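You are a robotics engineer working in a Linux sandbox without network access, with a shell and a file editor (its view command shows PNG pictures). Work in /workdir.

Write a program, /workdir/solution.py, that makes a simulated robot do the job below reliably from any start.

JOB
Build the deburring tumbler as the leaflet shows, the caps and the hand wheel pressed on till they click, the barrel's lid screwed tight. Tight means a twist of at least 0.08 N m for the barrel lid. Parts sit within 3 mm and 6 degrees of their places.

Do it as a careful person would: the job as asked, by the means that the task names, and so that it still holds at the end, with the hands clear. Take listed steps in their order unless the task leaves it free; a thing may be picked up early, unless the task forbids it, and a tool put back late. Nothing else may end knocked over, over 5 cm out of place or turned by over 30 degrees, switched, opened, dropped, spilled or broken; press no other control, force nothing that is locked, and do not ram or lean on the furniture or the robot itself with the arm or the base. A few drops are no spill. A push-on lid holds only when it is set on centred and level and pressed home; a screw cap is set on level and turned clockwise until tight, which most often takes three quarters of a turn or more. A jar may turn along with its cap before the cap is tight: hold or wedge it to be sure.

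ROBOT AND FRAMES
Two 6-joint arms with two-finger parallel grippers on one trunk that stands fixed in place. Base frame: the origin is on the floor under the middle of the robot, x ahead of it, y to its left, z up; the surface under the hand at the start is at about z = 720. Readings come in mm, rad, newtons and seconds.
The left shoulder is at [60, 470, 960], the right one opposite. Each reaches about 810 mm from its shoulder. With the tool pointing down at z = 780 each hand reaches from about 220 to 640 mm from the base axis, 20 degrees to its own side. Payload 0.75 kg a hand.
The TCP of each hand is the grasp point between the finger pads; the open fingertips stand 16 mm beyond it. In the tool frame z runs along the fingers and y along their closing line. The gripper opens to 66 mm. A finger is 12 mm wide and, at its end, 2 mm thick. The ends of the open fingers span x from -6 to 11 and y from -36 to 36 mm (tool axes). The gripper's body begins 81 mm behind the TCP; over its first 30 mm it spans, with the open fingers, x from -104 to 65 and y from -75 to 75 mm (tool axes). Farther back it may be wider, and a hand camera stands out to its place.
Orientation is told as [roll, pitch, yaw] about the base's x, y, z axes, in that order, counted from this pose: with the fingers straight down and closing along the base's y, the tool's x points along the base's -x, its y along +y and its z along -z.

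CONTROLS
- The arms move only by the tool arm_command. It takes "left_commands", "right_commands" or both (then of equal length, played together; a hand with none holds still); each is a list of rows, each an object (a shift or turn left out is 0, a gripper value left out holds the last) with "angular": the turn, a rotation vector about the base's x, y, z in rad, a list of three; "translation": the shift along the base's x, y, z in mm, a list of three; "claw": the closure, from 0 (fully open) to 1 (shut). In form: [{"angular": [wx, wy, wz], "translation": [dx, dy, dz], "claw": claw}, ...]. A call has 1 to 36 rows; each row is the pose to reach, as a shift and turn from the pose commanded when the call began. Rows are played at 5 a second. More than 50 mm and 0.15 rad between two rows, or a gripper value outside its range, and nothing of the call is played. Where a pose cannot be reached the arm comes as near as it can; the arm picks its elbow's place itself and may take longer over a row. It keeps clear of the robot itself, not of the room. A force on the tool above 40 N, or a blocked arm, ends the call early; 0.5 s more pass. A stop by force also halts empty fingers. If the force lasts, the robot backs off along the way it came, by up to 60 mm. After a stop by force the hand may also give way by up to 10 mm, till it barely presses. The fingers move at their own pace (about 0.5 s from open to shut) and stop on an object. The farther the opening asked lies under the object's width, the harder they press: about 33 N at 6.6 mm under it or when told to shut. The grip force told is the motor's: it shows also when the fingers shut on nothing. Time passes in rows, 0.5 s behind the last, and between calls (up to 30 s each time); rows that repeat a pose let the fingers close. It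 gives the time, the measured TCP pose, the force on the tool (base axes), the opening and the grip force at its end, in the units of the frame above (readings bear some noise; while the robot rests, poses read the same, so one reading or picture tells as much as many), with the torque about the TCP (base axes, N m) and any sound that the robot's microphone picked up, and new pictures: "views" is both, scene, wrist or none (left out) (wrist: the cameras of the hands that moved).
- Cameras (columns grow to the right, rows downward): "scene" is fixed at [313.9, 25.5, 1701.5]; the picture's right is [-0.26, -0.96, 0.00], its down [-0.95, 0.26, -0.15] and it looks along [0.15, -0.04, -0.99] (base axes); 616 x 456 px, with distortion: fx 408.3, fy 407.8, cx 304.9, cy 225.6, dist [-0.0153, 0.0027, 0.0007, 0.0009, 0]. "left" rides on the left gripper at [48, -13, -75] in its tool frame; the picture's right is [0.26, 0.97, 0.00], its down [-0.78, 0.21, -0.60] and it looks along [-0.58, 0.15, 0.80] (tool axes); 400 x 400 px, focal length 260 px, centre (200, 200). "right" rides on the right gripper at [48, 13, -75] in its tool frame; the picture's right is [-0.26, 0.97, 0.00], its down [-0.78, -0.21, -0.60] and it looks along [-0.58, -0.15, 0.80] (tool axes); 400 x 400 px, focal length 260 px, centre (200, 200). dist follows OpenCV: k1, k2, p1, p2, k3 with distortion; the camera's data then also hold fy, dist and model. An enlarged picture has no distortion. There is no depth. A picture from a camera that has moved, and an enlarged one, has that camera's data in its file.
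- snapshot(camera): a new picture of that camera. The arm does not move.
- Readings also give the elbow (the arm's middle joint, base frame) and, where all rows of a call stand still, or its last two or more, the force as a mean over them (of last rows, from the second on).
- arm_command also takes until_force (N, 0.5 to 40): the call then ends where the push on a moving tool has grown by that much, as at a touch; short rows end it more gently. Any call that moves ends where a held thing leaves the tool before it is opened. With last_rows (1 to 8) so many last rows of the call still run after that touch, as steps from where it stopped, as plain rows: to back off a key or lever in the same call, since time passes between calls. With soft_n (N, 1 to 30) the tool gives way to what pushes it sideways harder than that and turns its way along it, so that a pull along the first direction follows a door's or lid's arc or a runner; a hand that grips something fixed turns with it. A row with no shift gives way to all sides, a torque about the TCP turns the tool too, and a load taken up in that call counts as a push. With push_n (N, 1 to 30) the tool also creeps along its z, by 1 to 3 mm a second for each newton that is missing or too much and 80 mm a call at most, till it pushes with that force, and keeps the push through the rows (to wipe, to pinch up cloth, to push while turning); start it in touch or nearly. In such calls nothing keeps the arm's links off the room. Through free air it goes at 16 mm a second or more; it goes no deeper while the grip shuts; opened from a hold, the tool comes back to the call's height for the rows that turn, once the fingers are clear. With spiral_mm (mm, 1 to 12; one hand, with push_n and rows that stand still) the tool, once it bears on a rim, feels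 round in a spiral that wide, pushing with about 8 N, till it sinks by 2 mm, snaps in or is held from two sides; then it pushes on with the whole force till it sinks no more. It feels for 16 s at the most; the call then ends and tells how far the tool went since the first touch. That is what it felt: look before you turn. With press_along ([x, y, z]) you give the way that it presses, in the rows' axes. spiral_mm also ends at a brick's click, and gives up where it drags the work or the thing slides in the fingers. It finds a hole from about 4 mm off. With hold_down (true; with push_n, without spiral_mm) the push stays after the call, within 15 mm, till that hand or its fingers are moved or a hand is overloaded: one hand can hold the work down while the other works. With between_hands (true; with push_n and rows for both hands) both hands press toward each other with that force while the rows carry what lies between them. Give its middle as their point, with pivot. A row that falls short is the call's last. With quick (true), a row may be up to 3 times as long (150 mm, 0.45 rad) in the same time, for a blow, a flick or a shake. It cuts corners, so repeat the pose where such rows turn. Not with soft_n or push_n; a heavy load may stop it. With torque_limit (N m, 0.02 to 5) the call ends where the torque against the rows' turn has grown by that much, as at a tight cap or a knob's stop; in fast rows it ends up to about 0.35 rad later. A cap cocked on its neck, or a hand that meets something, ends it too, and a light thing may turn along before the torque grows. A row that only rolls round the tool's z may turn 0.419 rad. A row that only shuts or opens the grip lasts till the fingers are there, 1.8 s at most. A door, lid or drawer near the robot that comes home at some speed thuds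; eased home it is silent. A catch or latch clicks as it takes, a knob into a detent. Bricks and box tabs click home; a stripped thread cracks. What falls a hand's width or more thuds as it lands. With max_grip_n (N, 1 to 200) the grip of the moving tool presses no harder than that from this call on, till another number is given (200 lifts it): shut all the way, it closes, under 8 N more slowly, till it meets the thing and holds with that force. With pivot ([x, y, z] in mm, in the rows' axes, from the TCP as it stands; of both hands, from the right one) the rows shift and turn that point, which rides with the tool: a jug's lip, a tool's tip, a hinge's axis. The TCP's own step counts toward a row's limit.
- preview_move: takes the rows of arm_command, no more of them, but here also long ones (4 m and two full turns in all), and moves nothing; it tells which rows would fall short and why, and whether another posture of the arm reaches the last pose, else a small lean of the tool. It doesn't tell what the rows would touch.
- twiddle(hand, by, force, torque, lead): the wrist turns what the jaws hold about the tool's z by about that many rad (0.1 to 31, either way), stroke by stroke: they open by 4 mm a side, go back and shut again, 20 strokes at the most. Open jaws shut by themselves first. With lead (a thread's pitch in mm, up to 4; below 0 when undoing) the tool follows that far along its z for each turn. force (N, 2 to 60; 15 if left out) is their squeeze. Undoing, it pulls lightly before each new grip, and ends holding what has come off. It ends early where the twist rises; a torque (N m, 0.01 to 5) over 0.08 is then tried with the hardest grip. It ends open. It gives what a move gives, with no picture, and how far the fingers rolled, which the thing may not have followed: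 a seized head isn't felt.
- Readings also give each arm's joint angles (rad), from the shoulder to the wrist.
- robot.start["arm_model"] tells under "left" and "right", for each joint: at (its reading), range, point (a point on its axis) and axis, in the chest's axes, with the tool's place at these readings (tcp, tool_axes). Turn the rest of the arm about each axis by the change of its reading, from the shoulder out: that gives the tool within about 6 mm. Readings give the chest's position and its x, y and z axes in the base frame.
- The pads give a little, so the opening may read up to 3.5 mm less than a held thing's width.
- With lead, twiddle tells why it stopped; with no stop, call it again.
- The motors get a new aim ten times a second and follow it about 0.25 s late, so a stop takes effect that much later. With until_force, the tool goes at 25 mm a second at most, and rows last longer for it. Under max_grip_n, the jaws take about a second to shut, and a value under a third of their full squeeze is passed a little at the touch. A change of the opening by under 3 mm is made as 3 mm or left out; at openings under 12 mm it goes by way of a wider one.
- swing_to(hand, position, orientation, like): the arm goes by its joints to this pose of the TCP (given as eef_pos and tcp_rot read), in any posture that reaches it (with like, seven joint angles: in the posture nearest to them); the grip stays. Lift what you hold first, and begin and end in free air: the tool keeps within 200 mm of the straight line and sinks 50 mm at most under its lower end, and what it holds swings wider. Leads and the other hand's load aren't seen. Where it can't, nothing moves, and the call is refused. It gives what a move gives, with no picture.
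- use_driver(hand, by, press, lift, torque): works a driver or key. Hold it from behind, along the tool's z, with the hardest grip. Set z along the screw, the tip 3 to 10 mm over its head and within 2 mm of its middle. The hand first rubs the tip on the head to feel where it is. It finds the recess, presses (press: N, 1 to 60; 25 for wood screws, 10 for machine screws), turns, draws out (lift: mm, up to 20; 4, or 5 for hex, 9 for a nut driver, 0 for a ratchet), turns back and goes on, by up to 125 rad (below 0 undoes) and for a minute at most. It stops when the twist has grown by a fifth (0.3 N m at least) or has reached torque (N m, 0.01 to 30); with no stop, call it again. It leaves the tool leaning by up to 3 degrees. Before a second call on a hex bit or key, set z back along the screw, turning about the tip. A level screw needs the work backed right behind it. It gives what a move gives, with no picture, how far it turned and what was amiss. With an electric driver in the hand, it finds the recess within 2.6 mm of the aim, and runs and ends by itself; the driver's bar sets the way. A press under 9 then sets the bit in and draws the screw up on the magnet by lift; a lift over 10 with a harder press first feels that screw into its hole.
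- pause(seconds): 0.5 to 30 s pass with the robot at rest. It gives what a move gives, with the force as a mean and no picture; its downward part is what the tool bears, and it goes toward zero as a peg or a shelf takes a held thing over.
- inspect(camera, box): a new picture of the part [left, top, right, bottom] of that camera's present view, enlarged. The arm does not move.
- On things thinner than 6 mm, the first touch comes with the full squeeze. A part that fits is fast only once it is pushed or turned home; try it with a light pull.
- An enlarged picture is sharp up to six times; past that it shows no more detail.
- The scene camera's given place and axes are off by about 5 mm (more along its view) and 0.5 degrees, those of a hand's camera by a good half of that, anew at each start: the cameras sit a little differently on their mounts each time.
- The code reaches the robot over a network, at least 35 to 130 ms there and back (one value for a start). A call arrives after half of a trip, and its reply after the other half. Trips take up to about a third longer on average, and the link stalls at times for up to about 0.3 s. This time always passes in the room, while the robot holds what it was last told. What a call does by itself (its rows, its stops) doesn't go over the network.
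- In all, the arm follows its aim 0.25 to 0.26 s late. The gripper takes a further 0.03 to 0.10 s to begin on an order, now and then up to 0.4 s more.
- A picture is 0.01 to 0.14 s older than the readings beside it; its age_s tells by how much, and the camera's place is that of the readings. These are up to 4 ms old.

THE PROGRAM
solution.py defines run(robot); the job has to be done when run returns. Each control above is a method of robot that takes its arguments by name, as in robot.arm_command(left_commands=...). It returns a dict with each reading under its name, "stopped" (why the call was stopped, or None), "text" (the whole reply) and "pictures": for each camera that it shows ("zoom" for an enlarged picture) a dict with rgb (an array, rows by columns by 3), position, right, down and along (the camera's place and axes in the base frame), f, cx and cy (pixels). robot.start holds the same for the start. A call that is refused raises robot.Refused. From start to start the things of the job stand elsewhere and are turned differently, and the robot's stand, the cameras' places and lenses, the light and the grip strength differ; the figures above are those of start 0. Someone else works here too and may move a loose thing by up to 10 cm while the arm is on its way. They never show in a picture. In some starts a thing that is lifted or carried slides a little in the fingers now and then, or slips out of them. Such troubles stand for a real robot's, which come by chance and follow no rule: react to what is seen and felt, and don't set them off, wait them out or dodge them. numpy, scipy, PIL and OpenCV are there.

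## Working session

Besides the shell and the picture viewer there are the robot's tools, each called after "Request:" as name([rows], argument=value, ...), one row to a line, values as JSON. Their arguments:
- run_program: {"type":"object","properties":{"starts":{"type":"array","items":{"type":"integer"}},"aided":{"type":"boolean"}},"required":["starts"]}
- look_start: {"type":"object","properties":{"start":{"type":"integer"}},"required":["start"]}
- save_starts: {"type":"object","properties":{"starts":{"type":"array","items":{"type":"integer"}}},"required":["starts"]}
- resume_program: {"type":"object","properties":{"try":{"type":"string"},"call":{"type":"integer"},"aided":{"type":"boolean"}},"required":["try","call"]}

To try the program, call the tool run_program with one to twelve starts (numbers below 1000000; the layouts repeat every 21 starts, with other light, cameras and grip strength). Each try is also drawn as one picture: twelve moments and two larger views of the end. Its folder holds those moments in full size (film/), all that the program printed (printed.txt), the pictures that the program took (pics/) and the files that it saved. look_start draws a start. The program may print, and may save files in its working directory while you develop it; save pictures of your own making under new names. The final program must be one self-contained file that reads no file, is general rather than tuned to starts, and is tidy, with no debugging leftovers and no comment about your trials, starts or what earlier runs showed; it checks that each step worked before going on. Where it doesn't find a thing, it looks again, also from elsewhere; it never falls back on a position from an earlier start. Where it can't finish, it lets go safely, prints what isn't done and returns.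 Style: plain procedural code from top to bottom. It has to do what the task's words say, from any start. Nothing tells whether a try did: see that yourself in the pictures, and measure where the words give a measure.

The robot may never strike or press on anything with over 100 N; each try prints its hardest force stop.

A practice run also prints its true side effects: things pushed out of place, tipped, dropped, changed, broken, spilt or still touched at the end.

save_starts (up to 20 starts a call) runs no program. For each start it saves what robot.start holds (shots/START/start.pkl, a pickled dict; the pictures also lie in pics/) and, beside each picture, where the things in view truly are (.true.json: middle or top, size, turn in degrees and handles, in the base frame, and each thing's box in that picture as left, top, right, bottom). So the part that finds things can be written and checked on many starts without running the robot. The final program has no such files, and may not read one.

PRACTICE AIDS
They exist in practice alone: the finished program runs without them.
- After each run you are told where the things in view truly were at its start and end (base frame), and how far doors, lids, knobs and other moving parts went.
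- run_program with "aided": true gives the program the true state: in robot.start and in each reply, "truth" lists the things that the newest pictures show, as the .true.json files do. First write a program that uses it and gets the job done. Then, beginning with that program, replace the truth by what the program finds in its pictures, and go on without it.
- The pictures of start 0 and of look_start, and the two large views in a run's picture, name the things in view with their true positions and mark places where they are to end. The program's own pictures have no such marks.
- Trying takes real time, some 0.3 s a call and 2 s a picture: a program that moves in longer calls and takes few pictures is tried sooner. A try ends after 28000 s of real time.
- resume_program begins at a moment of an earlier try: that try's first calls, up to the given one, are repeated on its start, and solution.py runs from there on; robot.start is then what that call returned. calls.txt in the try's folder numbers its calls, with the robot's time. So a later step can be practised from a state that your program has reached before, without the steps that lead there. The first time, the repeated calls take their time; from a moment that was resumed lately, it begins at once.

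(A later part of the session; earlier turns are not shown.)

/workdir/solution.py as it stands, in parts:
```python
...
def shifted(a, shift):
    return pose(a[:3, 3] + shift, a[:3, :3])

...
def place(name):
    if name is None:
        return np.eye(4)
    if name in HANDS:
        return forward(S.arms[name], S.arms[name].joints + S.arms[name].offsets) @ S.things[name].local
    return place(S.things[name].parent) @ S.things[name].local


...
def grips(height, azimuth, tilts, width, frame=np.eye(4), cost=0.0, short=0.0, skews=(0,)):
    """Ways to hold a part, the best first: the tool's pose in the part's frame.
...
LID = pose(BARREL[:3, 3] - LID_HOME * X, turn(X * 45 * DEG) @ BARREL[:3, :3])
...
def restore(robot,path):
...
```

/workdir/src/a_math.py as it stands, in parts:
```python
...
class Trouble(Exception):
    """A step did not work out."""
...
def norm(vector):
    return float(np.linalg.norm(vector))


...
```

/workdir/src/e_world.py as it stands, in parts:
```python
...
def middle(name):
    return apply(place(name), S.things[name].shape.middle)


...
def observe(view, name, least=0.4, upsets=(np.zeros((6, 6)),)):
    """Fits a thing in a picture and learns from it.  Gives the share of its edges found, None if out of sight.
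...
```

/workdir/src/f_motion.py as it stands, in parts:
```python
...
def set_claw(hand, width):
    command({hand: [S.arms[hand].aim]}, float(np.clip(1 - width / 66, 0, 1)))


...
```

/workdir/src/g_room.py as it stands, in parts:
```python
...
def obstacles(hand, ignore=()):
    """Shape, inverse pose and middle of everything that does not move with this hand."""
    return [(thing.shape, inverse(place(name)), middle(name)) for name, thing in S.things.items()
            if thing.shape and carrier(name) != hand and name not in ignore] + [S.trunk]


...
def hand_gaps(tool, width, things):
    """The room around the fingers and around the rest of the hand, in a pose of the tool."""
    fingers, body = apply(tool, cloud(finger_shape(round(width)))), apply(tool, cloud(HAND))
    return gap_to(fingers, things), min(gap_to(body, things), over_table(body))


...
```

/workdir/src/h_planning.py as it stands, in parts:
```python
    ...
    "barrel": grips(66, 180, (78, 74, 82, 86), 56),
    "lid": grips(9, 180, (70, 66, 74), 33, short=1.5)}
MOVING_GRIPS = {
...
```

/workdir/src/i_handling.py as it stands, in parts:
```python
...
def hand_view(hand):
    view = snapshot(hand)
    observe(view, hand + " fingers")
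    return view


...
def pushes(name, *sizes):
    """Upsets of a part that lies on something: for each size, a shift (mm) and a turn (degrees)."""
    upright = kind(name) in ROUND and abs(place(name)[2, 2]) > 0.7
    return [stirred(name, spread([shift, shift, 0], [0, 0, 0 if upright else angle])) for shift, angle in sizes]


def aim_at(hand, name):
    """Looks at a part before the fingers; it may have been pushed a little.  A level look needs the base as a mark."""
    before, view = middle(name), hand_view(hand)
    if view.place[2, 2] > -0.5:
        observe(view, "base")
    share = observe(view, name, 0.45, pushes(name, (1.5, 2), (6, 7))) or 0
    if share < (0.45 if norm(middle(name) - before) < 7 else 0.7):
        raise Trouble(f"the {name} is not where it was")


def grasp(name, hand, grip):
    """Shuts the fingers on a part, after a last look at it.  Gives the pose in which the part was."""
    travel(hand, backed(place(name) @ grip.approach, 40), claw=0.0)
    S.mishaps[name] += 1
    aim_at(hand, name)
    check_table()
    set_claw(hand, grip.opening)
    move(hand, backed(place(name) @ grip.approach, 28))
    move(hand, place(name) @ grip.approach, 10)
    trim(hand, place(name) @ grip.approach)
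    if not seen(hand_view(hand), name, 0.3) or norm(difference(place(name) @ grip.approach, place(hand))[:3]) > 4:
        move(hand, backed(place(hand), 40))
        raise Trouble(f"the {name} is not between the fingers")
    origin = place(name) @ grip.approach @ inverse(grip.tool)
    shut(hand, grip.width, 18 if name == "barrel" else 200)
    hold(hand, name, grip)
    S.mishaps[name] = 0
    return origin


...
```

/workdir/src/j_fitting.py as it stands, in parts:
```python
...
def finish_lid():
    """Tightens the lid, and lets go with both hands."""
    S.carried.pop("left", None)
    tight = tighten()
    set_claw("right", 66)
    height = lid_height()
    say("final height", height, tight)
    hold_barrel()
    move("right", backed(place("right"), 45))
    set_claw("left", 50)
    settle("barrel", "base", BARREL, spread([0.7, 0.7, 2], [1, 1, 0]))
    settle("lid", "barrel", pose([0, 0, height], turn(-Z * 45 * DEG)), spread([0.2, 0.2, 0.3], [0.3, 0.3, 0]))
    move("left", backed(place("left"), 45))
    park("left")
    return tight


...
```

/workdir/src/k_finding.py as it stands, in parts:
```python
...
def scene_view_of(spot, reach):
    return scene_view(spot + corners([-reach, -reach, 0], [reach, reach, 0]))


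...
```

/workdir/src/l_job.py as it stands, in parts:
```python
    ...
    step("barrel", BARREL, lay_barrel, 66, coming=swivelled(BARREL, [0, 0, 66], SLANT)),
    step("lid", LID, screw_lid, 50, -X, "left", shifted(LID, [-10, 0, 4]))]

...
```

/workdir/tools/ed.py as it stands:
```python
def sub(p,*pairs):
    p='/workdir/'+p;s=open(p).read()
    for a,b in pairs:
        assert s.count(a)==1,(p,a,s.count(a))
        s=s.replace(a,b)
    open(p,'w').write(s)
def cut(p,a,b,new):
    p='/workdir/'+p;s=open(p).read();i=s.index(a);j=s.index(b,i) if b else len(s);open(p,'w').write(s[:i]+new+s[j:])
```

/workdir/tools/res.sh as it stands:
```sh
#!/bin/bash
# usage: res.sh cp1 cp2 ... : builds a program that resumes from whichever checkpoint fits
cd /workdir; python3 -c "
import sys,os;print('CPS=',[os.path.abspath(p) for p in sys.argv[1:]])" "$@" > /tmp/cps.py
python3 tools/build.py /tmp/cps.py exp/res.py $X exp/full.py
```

View /workdir/v/a.jpg

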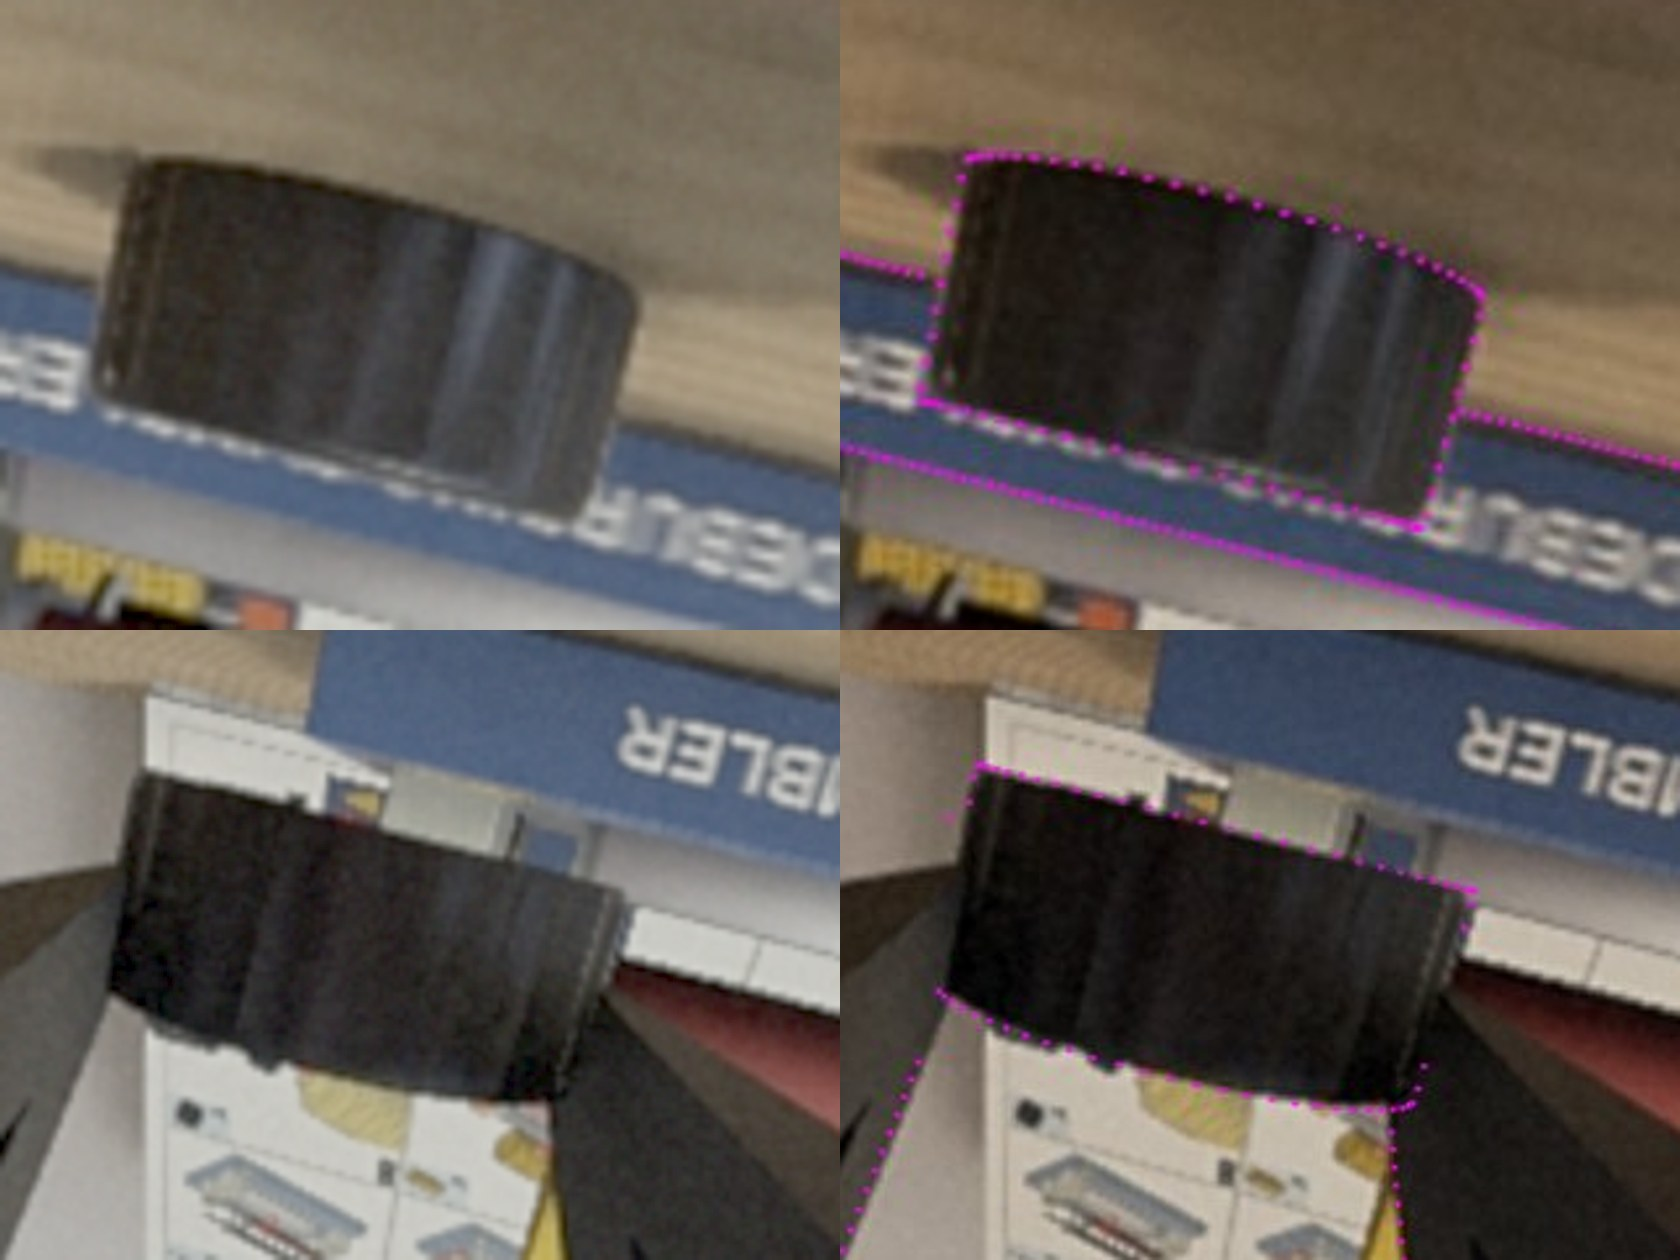

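```bash
cd /workdir && for d in runs/03[7-9]* runs/044*; do f=$d/dev.txt; [ -f $f ] && awk -v d=$(basename $d) '/==== take lid left False/{p=1} p&&/obs left 259 lid/{s=s " |" $1 $6 " " $7 $8 " " $9 " " $10; n++; if(n>=3){print d, s; exit}}' $f | cut -c1-190; done; sed -n 1,175p src/c_vision.py
```

```text
037_start23  |[629]0.88 [0.05 -0.42 -2.24 |[634]0.66 [0.04 -0.5 -0.72 |[637]0.87 [-0.070.13 -0.43 1.31
037_start26  |[694]0.99 [0.14 1.36 0.62 |[699]0.66 [-0.40.37 0.2 0.01 |[702]0.84 [-0.060.13 -0.12 0.22
037_start28  |[555]0.91 [-0.81.25 -0.4 0.03 |[560]0.57 [0.1 0.16 -0.37 |[563]0.63 [-0.140.25 -0.2 0.38
037_start29  |[714]0.72 [1.3 2.18 1.2 |[719]0.59 [-0.611.04 0.27 0.01 |[722]0.53 [-0.01-0.04 -1. -0.21
037_start31  |[636]0.98 [1.93 2.64 1.08 |[641]0.6 [-0.290.53 0.28 0.02 |[644]0.75 [-0.230.36 -0.28 1.32
037_start32  |[765]0.85 [-0.29-0.11 -1.78 0.09 |[770]0.72 [0.1 0.48 -0.2 |[773]0.73 [-0.020.04 -0.11 0.25
037_start33  |[726]0.92 [-1.68-3.54 -3.74 0.25 |[731]0.65 [0.7 -0.92 -0.93 |[734]0.76 [-0.060.21 -0.24 0.26
037_start34  |[623]0.94 [0.76 4.22 2.53 |[628]0.98 [-0.960.29 0.89 0.05 |[631]0.94 [0.03 -0.08 0.05
039_start35  |[603]0.88 [1.81 1.36 0.23 |[608]0.62 [0.05 0.1 -0.03 |[611]0.8 [-0.030.03 -0.31 1.37
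039_start36  |[692]0.99 [-0.73-0.93 -1.04 0.07 |[697]0.96 [0.21 0.11 -0.55 |[700]0.89 [-0.03-0. -0.08 0.02
039_start37  |[599]0.8 [-0.480.68 -0.15 -0.01 |[604]0.58 [-0.150.15 -0.2 -0. |[607]0.81 [-0.110.19 -0.22 0.29
039_start38  |[656]0.88 [-1.04-1.66 -1.62 0.09 |[661]0.6 [-0.16-0.27 -0.39 -0.01 |[664]0.77 [0.06 -0.13 -0.64
039_start39  |[662]0.99 [-1.333.55 2.13 -0.15 |[667]0.58 [-0.330.02 0.13 0.01 |[670]0.53 [0.2 -0.33 0.09
039_start40  |[524]0.82 [0.27 -1.15 -3.21 |[529]0.72 [0.53 -1.27 -1.1 |[532]0.83 [-0.10.32 -0.38 0.34
044_start137  |[687]0.95 [-1.69-1.73 -2.79 0.19 |[692]0.66 [0.17 -0.4 -0.62 |[695]0.81 [-0.040.04 -0.27 0.31
044_start42  |[830]0.82 [0.6 1.66 -1.39 |[835]0.6 [-0.0.1 -0.39 -0.01 |[838]0.67 [-0.120.25 -0.21 0.35
044_start43  |[906]0.87 [-0.392.92 2.25 -0.16 |[911]0.57 [-0.560.05 1.35 0.1 |[914]0.69 [-0.050.09 -1.4 -0.34
044_start44  |[754]0.94 [-3.345.12 -1.97 0.15 |[760]0.95 [0.35 0.12 -0.9 |[777]0.93 [1.16 -0.38 0.08
# ---------------------------------------------------------------- pictures

WOOD = np.array([1.26, 1.0, 0.69])
BLURS = (1.0, 2.0, 4.0)


def make_view(picture, camera):
    """A picture with the pose of its camera; the colour cast is taken out."""
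    image = picture["rgb"].astype(np.float32)
    focal, centre = float(picture["f"]), np.array([picture["cx"], picture["cy"]], float)
    if picture.get("dist") is not None:
        lens = np.array([[focal, 0, centre[0]], [0, picture.get("fy", focal), centre[1]], [0, 0, 1]])
        plain = np.array([[focal, 0, centre[0]], [0, focal, centre[1]], [0, 0, 1]])
        image = cv2.undistort(image, lens, np.array(picture["dist"], float), None, plain)
    axes = Rotation.from_matrix(np.c_[picture["right"], picture["down"], picture["along"]]).as_matrix()
    return SimpleNamespace(image=image * S.balance[camera], focal=focal, centre=centre, camera=camera, maps={},
                           place=pose(picture["position"], axes))


def project(view, points):
    local = apply(inverse(view.place), points)
    return local[..., :2] / np.maximum(local[..., 2:], 1.0) * view.focal + view.centre


def rays(view, pixels):
    pixels = np.asarray(pixels, float)
    local = np.concatenate([(pixels - view.centre) / view.focal, np.ones(pixels.shape[:-1] + (1,))], -1)
    return local @ view.place[:3, :3].T


def on_level(view, pixels, height):
    along = rays(view, pixels)
    return view.place[:3, 3] + along * (height - view.place[2, 3]) / along[..., 2:]


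def in_frame(view, pixels, margin=4):
    size = np.array(view.image.shape[1::-1])
    return np.all((pixels > margin) & (pixels < size - 1 - margin), axis=-1)


def lookup(image, pixels):
    grid = pixels.reshape(pixels.shape[0], -1, 2).astype(np.float32)
    values = cv2.remap(image, grid, None, cv2.INTER_LINEAR, borderMode=cv2.BORDER_CONSTANT)
    return values.reshape(pixels.shape[:-1] + image.shape[2:])


def ramp(value, low, high):
    return np.clip((value - low) / (high - low), 0, 1)


def likeness(view, tint):
    """How much each pixel has the colour of a part, or of the table, from 0 to 1."""
    if tint not in view.maps:
        r, g, b = cv2.split(cv2.GaussianBlur(view.image, (0, 0), 1.0) + 4)
        warm, reddish, yellowish = (r - b) / (r + b), (r - g) / (r + g), (g - b) / (g + b)
        neutral = ramp(warm, 0.23, 0.15) * ramp(warm, -0.2, -0.1) * ramp(reddish, -0.1, -0.05)
        if tint == "blue":
            result = ramp(warm, -0.08, -0.2)
        elif tint == "orange":
            result = ramp(reddish, 0.17, 0.26) * ramp(yellowish, 0.12, 0.22)
        elif tint == "red":
            result = ramp(reddish, 0.16, 0.26) * ramp(yellowish, 0.2, 0.1)
        elif tint == "yellow":
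            result = ramp(yellowish, 0.3, 0.42) * ramp(reddish, 0.19, 0.14)
        elif tint == "black":
            result = neutral * ramp(np.maximum(r, g) / np.percentile(r, 80), 0.62, 0.42)
        elif tint == "pale":
            result = neutral * ramp(g / np.percentile(g, 70), 0.35, 0.6)
        elif tint == "grey":
            result = neutral
        else:
            result = ramp(abs(yellowish - 0.2), 0.13, 0.09) * ramp(abs(reddish - 0.13), 0.1, 0.07)
        view.maps[tint] = result.astype(np.float32)
    return view.maps[tint]


def edge_map(view, blur):
    """Strength and direction of the edges at one scale, as a vector of twice the edge's angle."""
    if blur not in view.maps:
        smooth = cv2.GaussianBlur(view.image, (0, 0), blur)
        level = cv2.GaussianBlur(view.image.mean(2), (0, 0), 3 + blur) + 25
        gx = cv2.Sobel(smooth, cv2.CV_32F, 1, 0) / level[..., None] * (blur + 0.6) / 8
        gy = cv2.Sobel(smooth, cv2.CV_32F, 0, 1) / level[..., None] * (blur + 0.6) / 8
        xx, xy, yy = (gx * gx).sum(2), (gx * gy).sum(2), (gy * gy).sum(2)
        total = xx + yy
        scale = 1 / (np.sqrt(total) + 1e-6) / (np.sqrt(total) + 0.12)
        view.maps[blur] = np.dstack([(xx - yy) * scale, 2 * xy * scale]).astype(np.float32)
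    return view.maps[blur]


# ---------------------------------------------------------------- matching a shape to a picture

def hidden(eye, points, blockers, margin):
    """Which points lie behind one of the (shape, pose) pairs."""
    result = np.zeros(len(points), bool)
    for shape, place in blockers:
        back = inverse(place)
        start, ends = apply(back, eye), apply(back, points)
        for planes in shape.solids:
            a = planes[:, :3] @ start + planes[:, 3] - margin
            b = ends @ planes[:, :3].T + planes[:, 3] - margin
            cut = a / np.where(abs(a - b) < 1e-9, 1e-9, a - b)
            enter = np.where((a > 0) & (b <= 0), cut, 0).max(1)
            leave = np.where((a <= 0) & (b > 0), cut, 1).min(1)
            result |= (enter < leave) & ~((a > 0) & (b > 0)).any(1)
    return result


def visible_edges(view, shape, place, blockers, margin=4):
    """Points on the edges in sight: position, tangent, way into the part (base axes) and weight."""
    eye = apply(inverse(place), view.place[:3, 3])
    rows = [shape.edges]
    for radius, low, high, weight in shape.tubes:
        spread = np.arccos(min(1.0, radius / max(np.hypot(eye[0], eye[1]), 1e-6)))
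        for side in (-1, 1):
            angle = heading(eye) + side * spread
            out = np.array([np.cos(angle), np.sin(angle), 0])
            rows.append(line(out * radius + low * Z, out * radius + high * Z, unit(eye), out, weight))
    rows = np.vstack(rows)
    to_eye = unit(eye - rows[:, :3])
    first, second = (rows[:, 6:9] * to_eye).sum(1), (rows[:, 9:12] * to_eye).sum(1)
    inward = -np.where((first < second)[:, None], rows[:, 6:9], rows[:, 9:12])
    weight = rows[:, 12] * np.where(np.minimum(first, second) > 0.05, shape.crease, 1.0)
    weight = weight * np.linalg.norm(np.cross(rows[:, 3:6], to_eye), axis=1)
    points = apply(place, rows[:, :3])
    keep = (np.maximum(first, second) > 0.08) & (weight > 0.05) & in_frame(view, project(view, points), margin)
    keep &= (points - view.place[:3, 3]) @ view.place[:3, 2] > 20
    keep[keep] = ~hidden(view.place[:3, 3], points[keep], [(shape, place)], -0.35)
    keep[keep] = ~hidden(view.place[:3, 3], points[keep], blockers, 0.6)
    rotation = place[:3, :3].T
    return points[keep], rows[keep, 3:6] @ rotation, inward[keep] @ rotation, weight[keep]


def edge_geometry(view, points, tangents, inward, pivot):
    """Pixels, outward normals, pixels per mm, and how the pixels move with a step about the pivot."""
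    local = apply(inverse(view.place), points)
    scale = view.focal / local[:, 2]
    axes = view.place[:3, :3].T
    slope = (axes[None, :2] - (local[:, :2] / local[:, 2:])[:, :, None] * axes[2]) * scale[:, None, None]
    normals = unit(np.einsum("nij,nj->ni", slope, tangents))[:, ::-1] * [1, -1]
    normals *= np.where(np.einsum("ni,nij,nj->n", normals, slope, inward) > 0, -1, 1)[:, None]
    motion = np.concatenate([slope, np.cross((points - pivot)[:, None], slope)], axis=2)
    return local[:, :2] * scale[:, None] + view.centre, normals, scale, motion


def edge_scores(view, blur, tint, pixels, normals):
    """How much the picture has, at each pixel, an edge with that normal and the tint within it."""
    doubled = np.c_[normals[:, 0] ** 2 - normals[:, 1] ** 2, 2 * normals[:, 0] * normals[:, 1]]
    fit = np.maximum((lookup(edge_map(view, blur), pixels) * doubled).sum(2), 0)
    return (fit + 0.15) * (0.35 + 0.65 * lookup(likeness(view, tint), pixels - normals * (1.5 + blur))) if tint else fit


def search(view, shape, place, covariance, blockers):
    """The likeliest step of the shape, from many trial steps drawn from its uncertainty."""
    points, tangents, inward, weight = visible_edges(view, shape, place, blockers, margin=-10)
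    if len(points) < 8:
        return np.zeros(6)
    some = slice(None, None, len(points) // 140 + 1)
    pixels, normals, _, motion = edge_geometry(view, points[some], tangents[some], inward[some], place[:3, 3])
    weight = weight[some] / weight[some].sum()
    values, vectors = np.linalg.eigh(covariance)
    root = vectors * np.sqrt(np.maximum(values, 0))
    _, spread, ways = np.linalg.svd(np.einsum("ni,nij->nj", normals, motion) @ root * np.sqrt(weight)[:, None],
                                    full_matrices=False)
    if spread[0] < 0.7:
        return np.zeros(6)
    root = root @ ways.T
    motion = (motion @ root).reshape(-1, 6).T
    random = np.random.default_rng(0)
    trials = random.normal(size=(int(np.clip(60 * spread[0] ** 1.5, 300, 4000)), 6)) * 1.25
    trials[0] = 0
    levels = [blur for blur in BLURS[::-1] if blur < max(spread[0] / 1.5, 1.5)]
    for blur, jitter in [(b, j) for b in levels for j in (1.2, 0.6)] + [(BLURS[0], 0)]:
        moved = pixels + (trials @ motion).reshape(len(trials), -1, 2)
        score = edge_scores(view, blur, shape.tint, moved, normals) @ weight - 0.006 * (trials ** 2).sum(1)
```

```bash
cd /workdir && cat src/g_room.py | sed -n 1,106p; cat > /tmp/t.py <<'E'
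import types
exec(open('/workdir/solution.py').read())
restore(types.SimpleNamespace(),'/workdir/runs/045_start44/cp_13lid_737.pkl')
for short in (1.5,0,-1.5,-3):
    g=grips(9,180,(70,),33,short=short)[0]
    for goal,n in ((LID,'home'),(shifted(LID,[-10,0,4]),'coming')):
        tool=place('base')@goal@g.tool
        print(short,n,[(w,np.round(hand_gaps(tool,w,obstacles('left',['lid','right','right fingers'])),1),np.round(hand_gaps(tool,w,obstacles('left',['lid','barrel','right','right fingers'])),1)) for w in (33,38,50)])
E
python3 /tmp/t.py
```

```text
# ---------------------------------------------------------------- keeping clear of things

def cloud(shape):
    """Points all over a shape's surface."""
    if not hasattr(shape, "cloud"):
        points, gap = [], float(np.clip(shape.radius / 12, 3, 9))
        for body in shape.bodies:
            for a, b, c in body[ConvexHull(body).simplices]:
                count = int(max(norm(b - a), norm(c - a), norm(c - b)) / gap) + 1
                u, v = np.nonzero(np.add.outer(np.arange(count + 1), np.arange(count + 1)) <= count)
                points.append(a + np.outer(u, b - a) / count + np.outer(v, c - a) / count)
        points = np.vstack(points)
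        shape.cloud = np.vstack([points[np.unique(np.round(points / gap), axis=0, return_index=True)[1]], *shape.bodies])
    return shape.cloud


def carrier(name):
    while name is not None and name not in HANDS:
        name = S.things[name].parent
    return name


def obstacles(hand, ignore=()):
    """Shape, inverse pose and middle of everything that does not move with this hand."""
    return [(thing.shape, inverse(place(name)), middle(name)) for name, thing in S.things.items()
            if thing.shape and carrier(name) != hand and name not in ignore] + [S.trunk]


def gap_to(points, things, most=40.0):
    """How near the points come to the things, up to a limit."""
    low, high = points.min(0), points.max(0)
    for shape, back, centre in things:
        if norm(centre - np.clip(centre, low, high)) < shape.radius + most:
            near = points[((points - centre) ** 2).sum(1) < (shape.radius + max(most, 0)) ** 2]
            if len(near):
                local = apply(back, near)
                most = min([most] + [(local @ planes[:, :3].T + planes[:, 3]).max(1).min() for planes in shape.solids])
    return float(most)


def over_table(points):
    """How far the points keep above the table, or beyond its near edge."""
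    local = apply(inverse(place("edge")), points)
    return np.maximum(local[:, 2], -local[:, 1] - 8).min()


def hand_gaps(tool, width, things):
    """The room around the fingers and around the rest of the hand, in a pose of the tool."""
    fingers, body = apply(tool, cloud(finger_shape(round(width)))), apply(tool, cloud(HAND))
    return gap_to(fingers, things), min(gap_to(body, things), over_table(body))


def load_of(hand):
    return [name for name, thing in S.things.items() if thing.shape and carrier(name) == hand and name != hand
            and name != hand + " fingers"]


def travel(hand, target, claw=None, pace=30.0):
    """Goes to a pose in free air, on the lowest arc that keeps clear of everything."""
    take_aim(hand)
    arm = S.arms[hand]
    goal = joints_for(hand, target, np.zeros(6))
    points = np.vstack([cloud(HAND), cloud(finger_shape(round(arm.width))), cloud(finger_shape(66))]
                       + [apply(inverse(place(hand)) @ place(name), cloud(S.things[name].shape)) for name in load_of(hand)])
    things = obstacles(hand)

    def room(joints):
        moved = apply(forward(arm, joints + arm.offsets), points)
        return min(gap_to(moved, things, 30), over_table(moved))

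    shares = np.linspace(0, 1, 25)
    onward = np.clip((shares - 0.08) / 0.84, 0, 1)
    needed = np.minimum(22, np.minimum(room(arm.joints) + shares * 100, room(goal) + (1 - shares) * 100) - 3)
    best = None
    for lift in (0, 0.05, 0.1, 0.16, 0.24, 0.34):
        path = arm.joints + np.outer(onward if lift else shares, goal - arm.joints)
        path[:, 1] -= lift * np.sqrt(np.clip(np.minimum(shares, 1 - shares) / 0.25, 0, 1))
        short = max(need - room(joints) for joints, need in zip(path[1:-1], needed[1:-1]))
        if best is None or short < best[0]:
            best = short, path
        if short <= 0:
            break
    if best[0] > 14:
        raise Trouble(f"the {hand} arm has no free way to {np.round(target[:3, 3])}")
    follow(hand, best[1], pace, claw)


def park(hand):
    """Takes a hand out of the way, and out of the scene camera's sight of the table."""
    shoulder = S.arms[hand].shoulder
    target = pose(shoulder + [270, -40 * np.sign(shoulder[1]), 0], aimed(0, 0))
    if norm(place(hand)[:3, 3] - target[:3, 3]) > 40:
        travel(hand, target)


def gaze(hand, point, rotation, distance):
    """The tool's pose, with these axes, whose camera looks straight at the point."""
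    camera = pose(rotation=rotation) @ S.things[hand + " camera"].local
    return pose(point - camera[:3, 2] * distance - camera[:3, 3], rotation)


def easy_posture(hand, tool, reach=593.0, near=np.zeros(6)):
    """Joints for a pose well within reach, or None."""
    joints = posture(S.arms[hand], tool, near, reach, 0.005)
    return None if joints is None or abs(joints[3]) > 2.2 or joints[2] > 2.62 else joints
1.5 home [(33, array([ 3. , 35.8]), array([ 5. , 30.2])), (38, array([ 3. , 35.8]), array([ 3. , 30.2])), (50, array([-0. , 35.8]), array([-0. , 30.2]))]
1.5 coming [(33, array([ 1.5, 40. ]), array([ 6.5, 40. ])), (38, array([ 3.5, 40. ]), array([ 4.7, 40. ])), (50, array([ 0.5, 40. ]), array([ 0.5, 40. ]))]
0 home [(33, array([ 3. , 34.8]), array([ 3.9, 29.2])), (38, array([ 3. , 34.8]), array([ 3. , 29.2])), (50, array([-0.3, 34.8]), array([-0.3, 29.2]))]
0 coming [(33, array([ 1.5, 40. ]), array([ 5.4, 40. ])), (38, array([ 3.7, 40. ]), array([ 3.7, 40. ])), (50, array([-0.6, 40. ]), array([-0.6, 40. ]))]
-1.5 home [(33, array([ 2.9, 33.7]), array([ 2.9, 28.1])), (38, array([ 2.4, 33.7]), array([ 2.4, 28.1])), (50, array([-0.7, 33.7]), array([-0.7, 28.1]))]
-1.5 coming [(33, array([ 1.5, 40. ]), array([ 4.4, 40. ])), (38, array([ 2.6, 40. ]), array([ 2.6, 40. ])), (50, array([-1.6, 40. ]), array([-1.6, 40. ]))]
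-3 home [(33, array([ 1.9, 32.7]), array([ 1.9, 27.1])), (38, array([ 1.5, 32.7]), array([ 1.5, 27.1])), (50, array([-1.2, 32.7]), array([-1.2, 27.1]))]
-3 coming [(33, array([ 1.8, 31.1]), array([ 3.3, 31.1])), (38, array([ 1.5, 31.1]), array([ 1.5, 31.1])), (50, array([-2.7, 31.1]), array([-2.7, 31.1]))]
```

```bash
cd /workdir && python3 - <<'E'
exec(open('/workdir/tools/ed.py').read())
cut('src/i_handling.py','def aim_at(','def grasp(','''def aim_at(hand, name):
    """Looks at a part before the fingers; it may have been pushed a little.

    A level look tells little of the distance, so there the scene camera places the part, and the base places the hand.
    """
    before, view, upsets = middle(name), hand_view(hand), pushes(name, (1.5, 2), (6, 7))
    if view.place[2, 2] > -0.5:
        observe(view, "base")
        observe(scene_view_of(before, 40), name, 0.6, upsets)
        upsets = pushes(name, (0.2, 0.2))
    if (observe(view, name, 0.45, upsets) or 0) < (0.45 if norm(middle(name) - before) < 7 else 0.7):
        raise Trouble(f"the {name} is not where it was")


''')
sub('src/h_planning.py',('33, short=1.5)}','33, short=0.5)}'))
sub('src/j_fitting.py',('set_claw("left", 50)','set_claw("left", 48)'))
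sub('src/l_job.py',('screw_lid, 50,','screw_lid, 48,'))
E
sed -n '/^def aim_at/,/^def grasp/p' src/i_handling.py; tools/res.sh runs/044_start44/cp_13lid_731.pkl
```

```text
def aim_at(hand, name):
    """Looks at a part before the fingers; it may have been pushed a little.

    A level look tells little of the distance, so there the scene camera places the part, and the base places the hand.
    """
    before, view, upsets = middle(name), hand_view(hand), pushes(name, (1.5, 2), (6, 7))
    if view.place[2, 2] > -0.5:
        observe(view, "base")
        observe(scene_view_of(before, 40), name, 0.6, upsets)
        upsets = pushes(name, (0.2, 0.2))
    if (observe(view, name, 0.45, upsets) or 0) < (0.45 if norm(middle(name) - before) < 7 else 0.7):
        raise Trouble(f"the {name} is not where it was")


def grasp(name, hand, grip):
```

Request:
resume_program(try="044_start44", call=731, aided=true)

```text
start 44: the program ran to its end; ended at 1269 s after 184 calls; force stops 0; side effects: none; picture: runs/046_start44/film.png
truly, at the start (base frame, mm): chip pan middle [447.0, 34.0, 730.0], turned -132.0 degrees; bearing block middle [553.0, 174.0, 743.0], turned -95.0 degrees; bearing block middle [511.0, 107.0, 743.0], turned -152.0 degrees; bearing block middle [602.0, 86.0, 743.0], turned -123.0 degrees; bearing block middle [557.0, 53.0, 743.0], turned -154.0 degrees; drive roller middle [624.0, -113.0, 740.0], turned 134.0 degrees; idle roller middle [667.0, -142.0, 740.0], turned 134.0 degrees; tumbler barrel middle [611.0, -21.0, 769.0], turned 23.0 degrees; bearing cap middle [249.0, -185.0, 726.0], turned -130.0 degrees; bearing cap middle [268.0, -125.0, 726.0], turned -130.0 degrees; bearing cap middle [352.0, -59.0, 726.0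], turned -165.0 degrees; bearing cap middle [305.0, -105.0, 726.0], turned -134.0 degrees; hand wheel middle [350.0, -253.0, 729.0], turned 40.0 degrees; barrel lid middle [439.0, -277.0, 727.0], turned 7.0 degrees; tumbler base middle [491.0, -110.0, 730.0], turned -135.0 degrees; leaflet middle [710.0, -328.0, 853.0], turned -135.0 degrees
truly, at the end (base frame, mm): chip pan middle [490.0, -110.0, 740.0], turned -135.0 degrees; bearing block middle [557.0, -74.0, 753.0], turned -135.0 degrees; bearing block middle [527.0, -44.0, 753.0], turned -135.0 degrees; bearing block middle [425.0, -146.0, 753.0], turned -135.0 degrees; bearing block middle [455.0, -176.0, 753.0], turned -135.0 degrees; drive roller middle [468.0, -103.0, 767.0], turned 135.0 degrees; idle roller middle [505.0, -126.0, 767.0], turned -45.0 degrees; tumbler barrel middle [494.0, -107.0, 797.0], turned 135.0 degrees; bearing cap middle [557.0, -74.0, 773.0], turned -135.0 degrees; bearing cap middle [425.0, -146.0, 773.0], turned 45.0 degrees; bearing cap middle [527.0, -44.0, 773.0], turned -135.0 degrees; bearing cap middle [455.0, -176.0, 773.0], turned -135.0 degrees; hand wheel middle [404.0, -166.0, 767.0], turned 135.0 degrees; barrel lid middle [525.0, -76.0, 797.0], turned 135.0 degrees; leaflet middle [710.0, -328.0, 853.0], turned -135.0 degrees; tumbler base middle [491.0, -110.0, 730.0], turned -135.0 degrees
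The tumbler is built.
```

```bash
cd /workdir && grep -v -E "in place|twist" runs/046_start44/dev.txt | sed -n '/take lid left/,$p' | cut -c1-150 | head -40
```

```text
[756] ==== take lid left False 33 3.6 [  -1.13 -140.17    0.04   -0.02   -0.      8.96]
[759]   obs left 259 base 0.88 [-0.48 -0.6  -2.51  0.29  0.18 -0.1 ] sd [1.31 1.23 1.25 0.27 0.28 0.32]
[760]   obs scene 3604 lid 0.86 [-0.77  0.3   0.01 -0.    0.    0.  ] sd [0.75 0.77 0.78 0.08 0.08 0.09]
[760]   obs left 259 lid 0.45 [ 0.29  0.28 -0.2  -0.08 -0.09 -0.08] sd [0.54 0.87 0.33 0.17 0.18 0.2 ]
[765]   obs left 259 lid 0.62 [ 0.02 -0.08 -1.29 -0.05 -0.05 -0.01] sd [0.69 0.83 0.54 0.2  0.21 0.23]
[768]   obs left 259 lid 0.98 [-1.9   2.75 -0.03 -0.03 -0.05  0.  ] sd [0.49 0.67 0.45 0.64 0.53 0.41]
[768] hold lid True [ 3.09 -0.01 -3.24 -0.01 -0.16  0.02]
[770]   obs left 259 lid 0.93 [-0.46  0.41  0.63  0.06 -0.06  0.03] sd [0.59 0.39 0.63 0.94 0.93 1.18]
[770] hold lid True [ 3.43 -0.03 -4.04 -0.02 -0.23  0.06]
[772]   obs left 259 base 0.73 [-0.87  3.04 -0.87  0.3  -0.   -0.09] sd [1.   0.95 0.88 0.27 0.28 0.32]
[772]   obs left 259 lid 0.94 [-0.14  0.12  0.2   0.05 -0.05  0.07] sd [0.51 0.33 0.56 0.82 0.82 0.98]
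[772] hold lid True [ 3.58 -0.04 -4.15 -0.02 -0.33  0.05]
[773] hover [-19.57  -1.87   0.82]
[775]   obs right 259 base 0.96 [-0.36 -0.38  0.06 -0.11  0.08 -0.18] sd [0.97 0.97 0.72 0.25 0.26 0.3 ]
[775]   obs right 259 barrel 0.86 [-0.29 -0.14  0.24 -0.39  0.39  0.06] sd [0.45 0.56 1.1  1.68 1.7  0.24]
[775] barrel [ 0.34 -0.12  0.63] [ 0.35 -0.21 -0.2 ] TRUE tumbler barrel [-4.9  0.7 77. ] yaw -45.0 tilt 90 base [491.0, -110.0, 730.0] -135.0
[779]   obs right 259 base 0.97 [-0.04 -0.02  0.08 -0.02  0.01  0.02] sd [0.57 0.58 0.5  0.2  0.21 0.2 ]
[779]   obs right 259 barrel 0.73 [ 0.23 -0.34 -0.09  0.04 -0.04  0.23] sd [0.96 0.95 0.7  1.89 1.92 1.03]
[779] grip [0.37 0.26 0.53]
[780] guide [-0.8  0.   1.7] (0, 0, 0) -> [0.13 0.17 0.57] [-6.86  0.54 -3.9 ]
[781] held [-1.05 -0.03  1.11] TRUE tumbler barrel [-6.4  0.7 78. ] yaw -45.0 tilt 90 base [491.0, -110.0, 730.0] -135.0
[783]   obs left 259 barrel 0.43 [ 0.14  0.4  -0.34 -0.09  0.04  0.09] sd [0.59 0.64 0.9  1.89 1.91 0.36]
[783]   obs left 259 lid 0.92 [-0.14  0.12  0.15 -0.01 -0.   -0.03] sd [0.49 0.33 0.55 0.8  0.8  0.92]
[783] mouth [-56.18  -0.01  79.05]
[784] guide [-5.   -2.47  2.47] (0, 0, 0) -> [-5.46 -3.59  1.15] [-1.37 17.61 -5.51]
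[785] poise [-4.99 -3.05  3.04]
[786] guide [ 3.   -2.47  2.47] [1. 0. 0.] -> [-0.14 -1.71  3.21] [-1.54 -7.98  2.4 ]
[787] guide [ 3.    1.06 -1.06] [ 2.    2.12 -2.12] -> [ 2.69  1.02 -0.71] [ -3.14 -14.76   5.51]
[788] guide [ 7.    0.35 -0.35] [3. 0. 0.] -> [ 6.2  -0.47 -0.58] [-2.95  3.56  1.  ]
[789] guide [7. 0. 0.] [3. 0. 0.] -> [ 6.52 -1.   -1.12] [-4.13 16.86 -2.11]
[792]   obs left 259 base 0.96 [-0.38  2.07 -0.44  0.2   0.01  0.02] sd [0.9  0.87 0.81 0.27 0.27 0.3 ]
[792]   obs left 259 barrel 0.8 [ 1.48 -0.78 -1.91  0.27 -0.28  0.54] sd [2.3  2.21 2.01 0.96 0.95 1.17]
[792] height 89.65494916519975 [-2.88  1.68 -0.65]
[794] held [-1.55 -0.69  0.77] TRUE tumbler barrel [-4.2  0.  80. ] yaw -46.0 tilt 90 base [491.0, -110.0, 730.0] -135.0
[801]   obs left 259 base 0.91 [-0.08 -0.04 -0.   -0.01  0.02  0.06] sd [0.4  0.38 0.79 0.26 0.26 0.23]
[801]   obs left 259 barrel 0.82 [ 0.86 -0.61 -0.97  0.35 -0.35  0.54] sd [1.29 1.08 1.67 0.87 0.87 0.98]
[801] height 89.47523785286192 [-1.79  0.72  1.88]
[801] held [-1.79  0.72  1.88] TRUE tumbler barrel [-4.9  0.7 81. ] yaw 133.0 tilt 90 base [491.0, -110.0, 730.0] -135.0
[808]   obs left 259 base 0.91 [-0.1   0.09 -0.02  0.01  0.01  0.01] sd [0.37 0.34 0.79 0.25 0.26 0.2 ]
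[808]   obs left 259 barrel 0.83 [ 0.27  0.16 -0.13  0.02 -0.02  0.03] sd [1.06 1.04 1.44 0.75 0.76 0.82]
```

```bash
cd /workdir && ls runs/046_start44/pics | grep left.png | head -5 | tr '\n' ' '; python3 - <<'E'
from PIL import Image
import numpy as np,glob
P=sorted(glob.glob('runs/046_start44/pics/*_left.png'))
im=Image.new('RGB',(1680,1260))
for k,(p,o,box) in enumerate(((P[0],'0760',(155,62,255,137)),(P[2],'0768',(140,95,280,200)))):
    a=Image.open(p).convert('RGB').crop(box).resize((840,630),Image.NEAREST)
    import os
    f=f'runs/046_start44/o{o}.jpg'
    if k==0: f='runs/046_start44/o0759.jpg'
    b=Image.open(f).crop([2*v for v in box]).resize((840,630),Image.BICUBIC)
    a=Image.fromarray((255*(np.array(a)/255)**.6).astype('uint8'))
    im.paste(a,(0,630*k));im.paste(b,(840,630*k))
im.save('v/a.jpg',quality=88)
E
```

```text
817_left.png 824_left.png 827_left.png 829_left.png 831_left.png 
```

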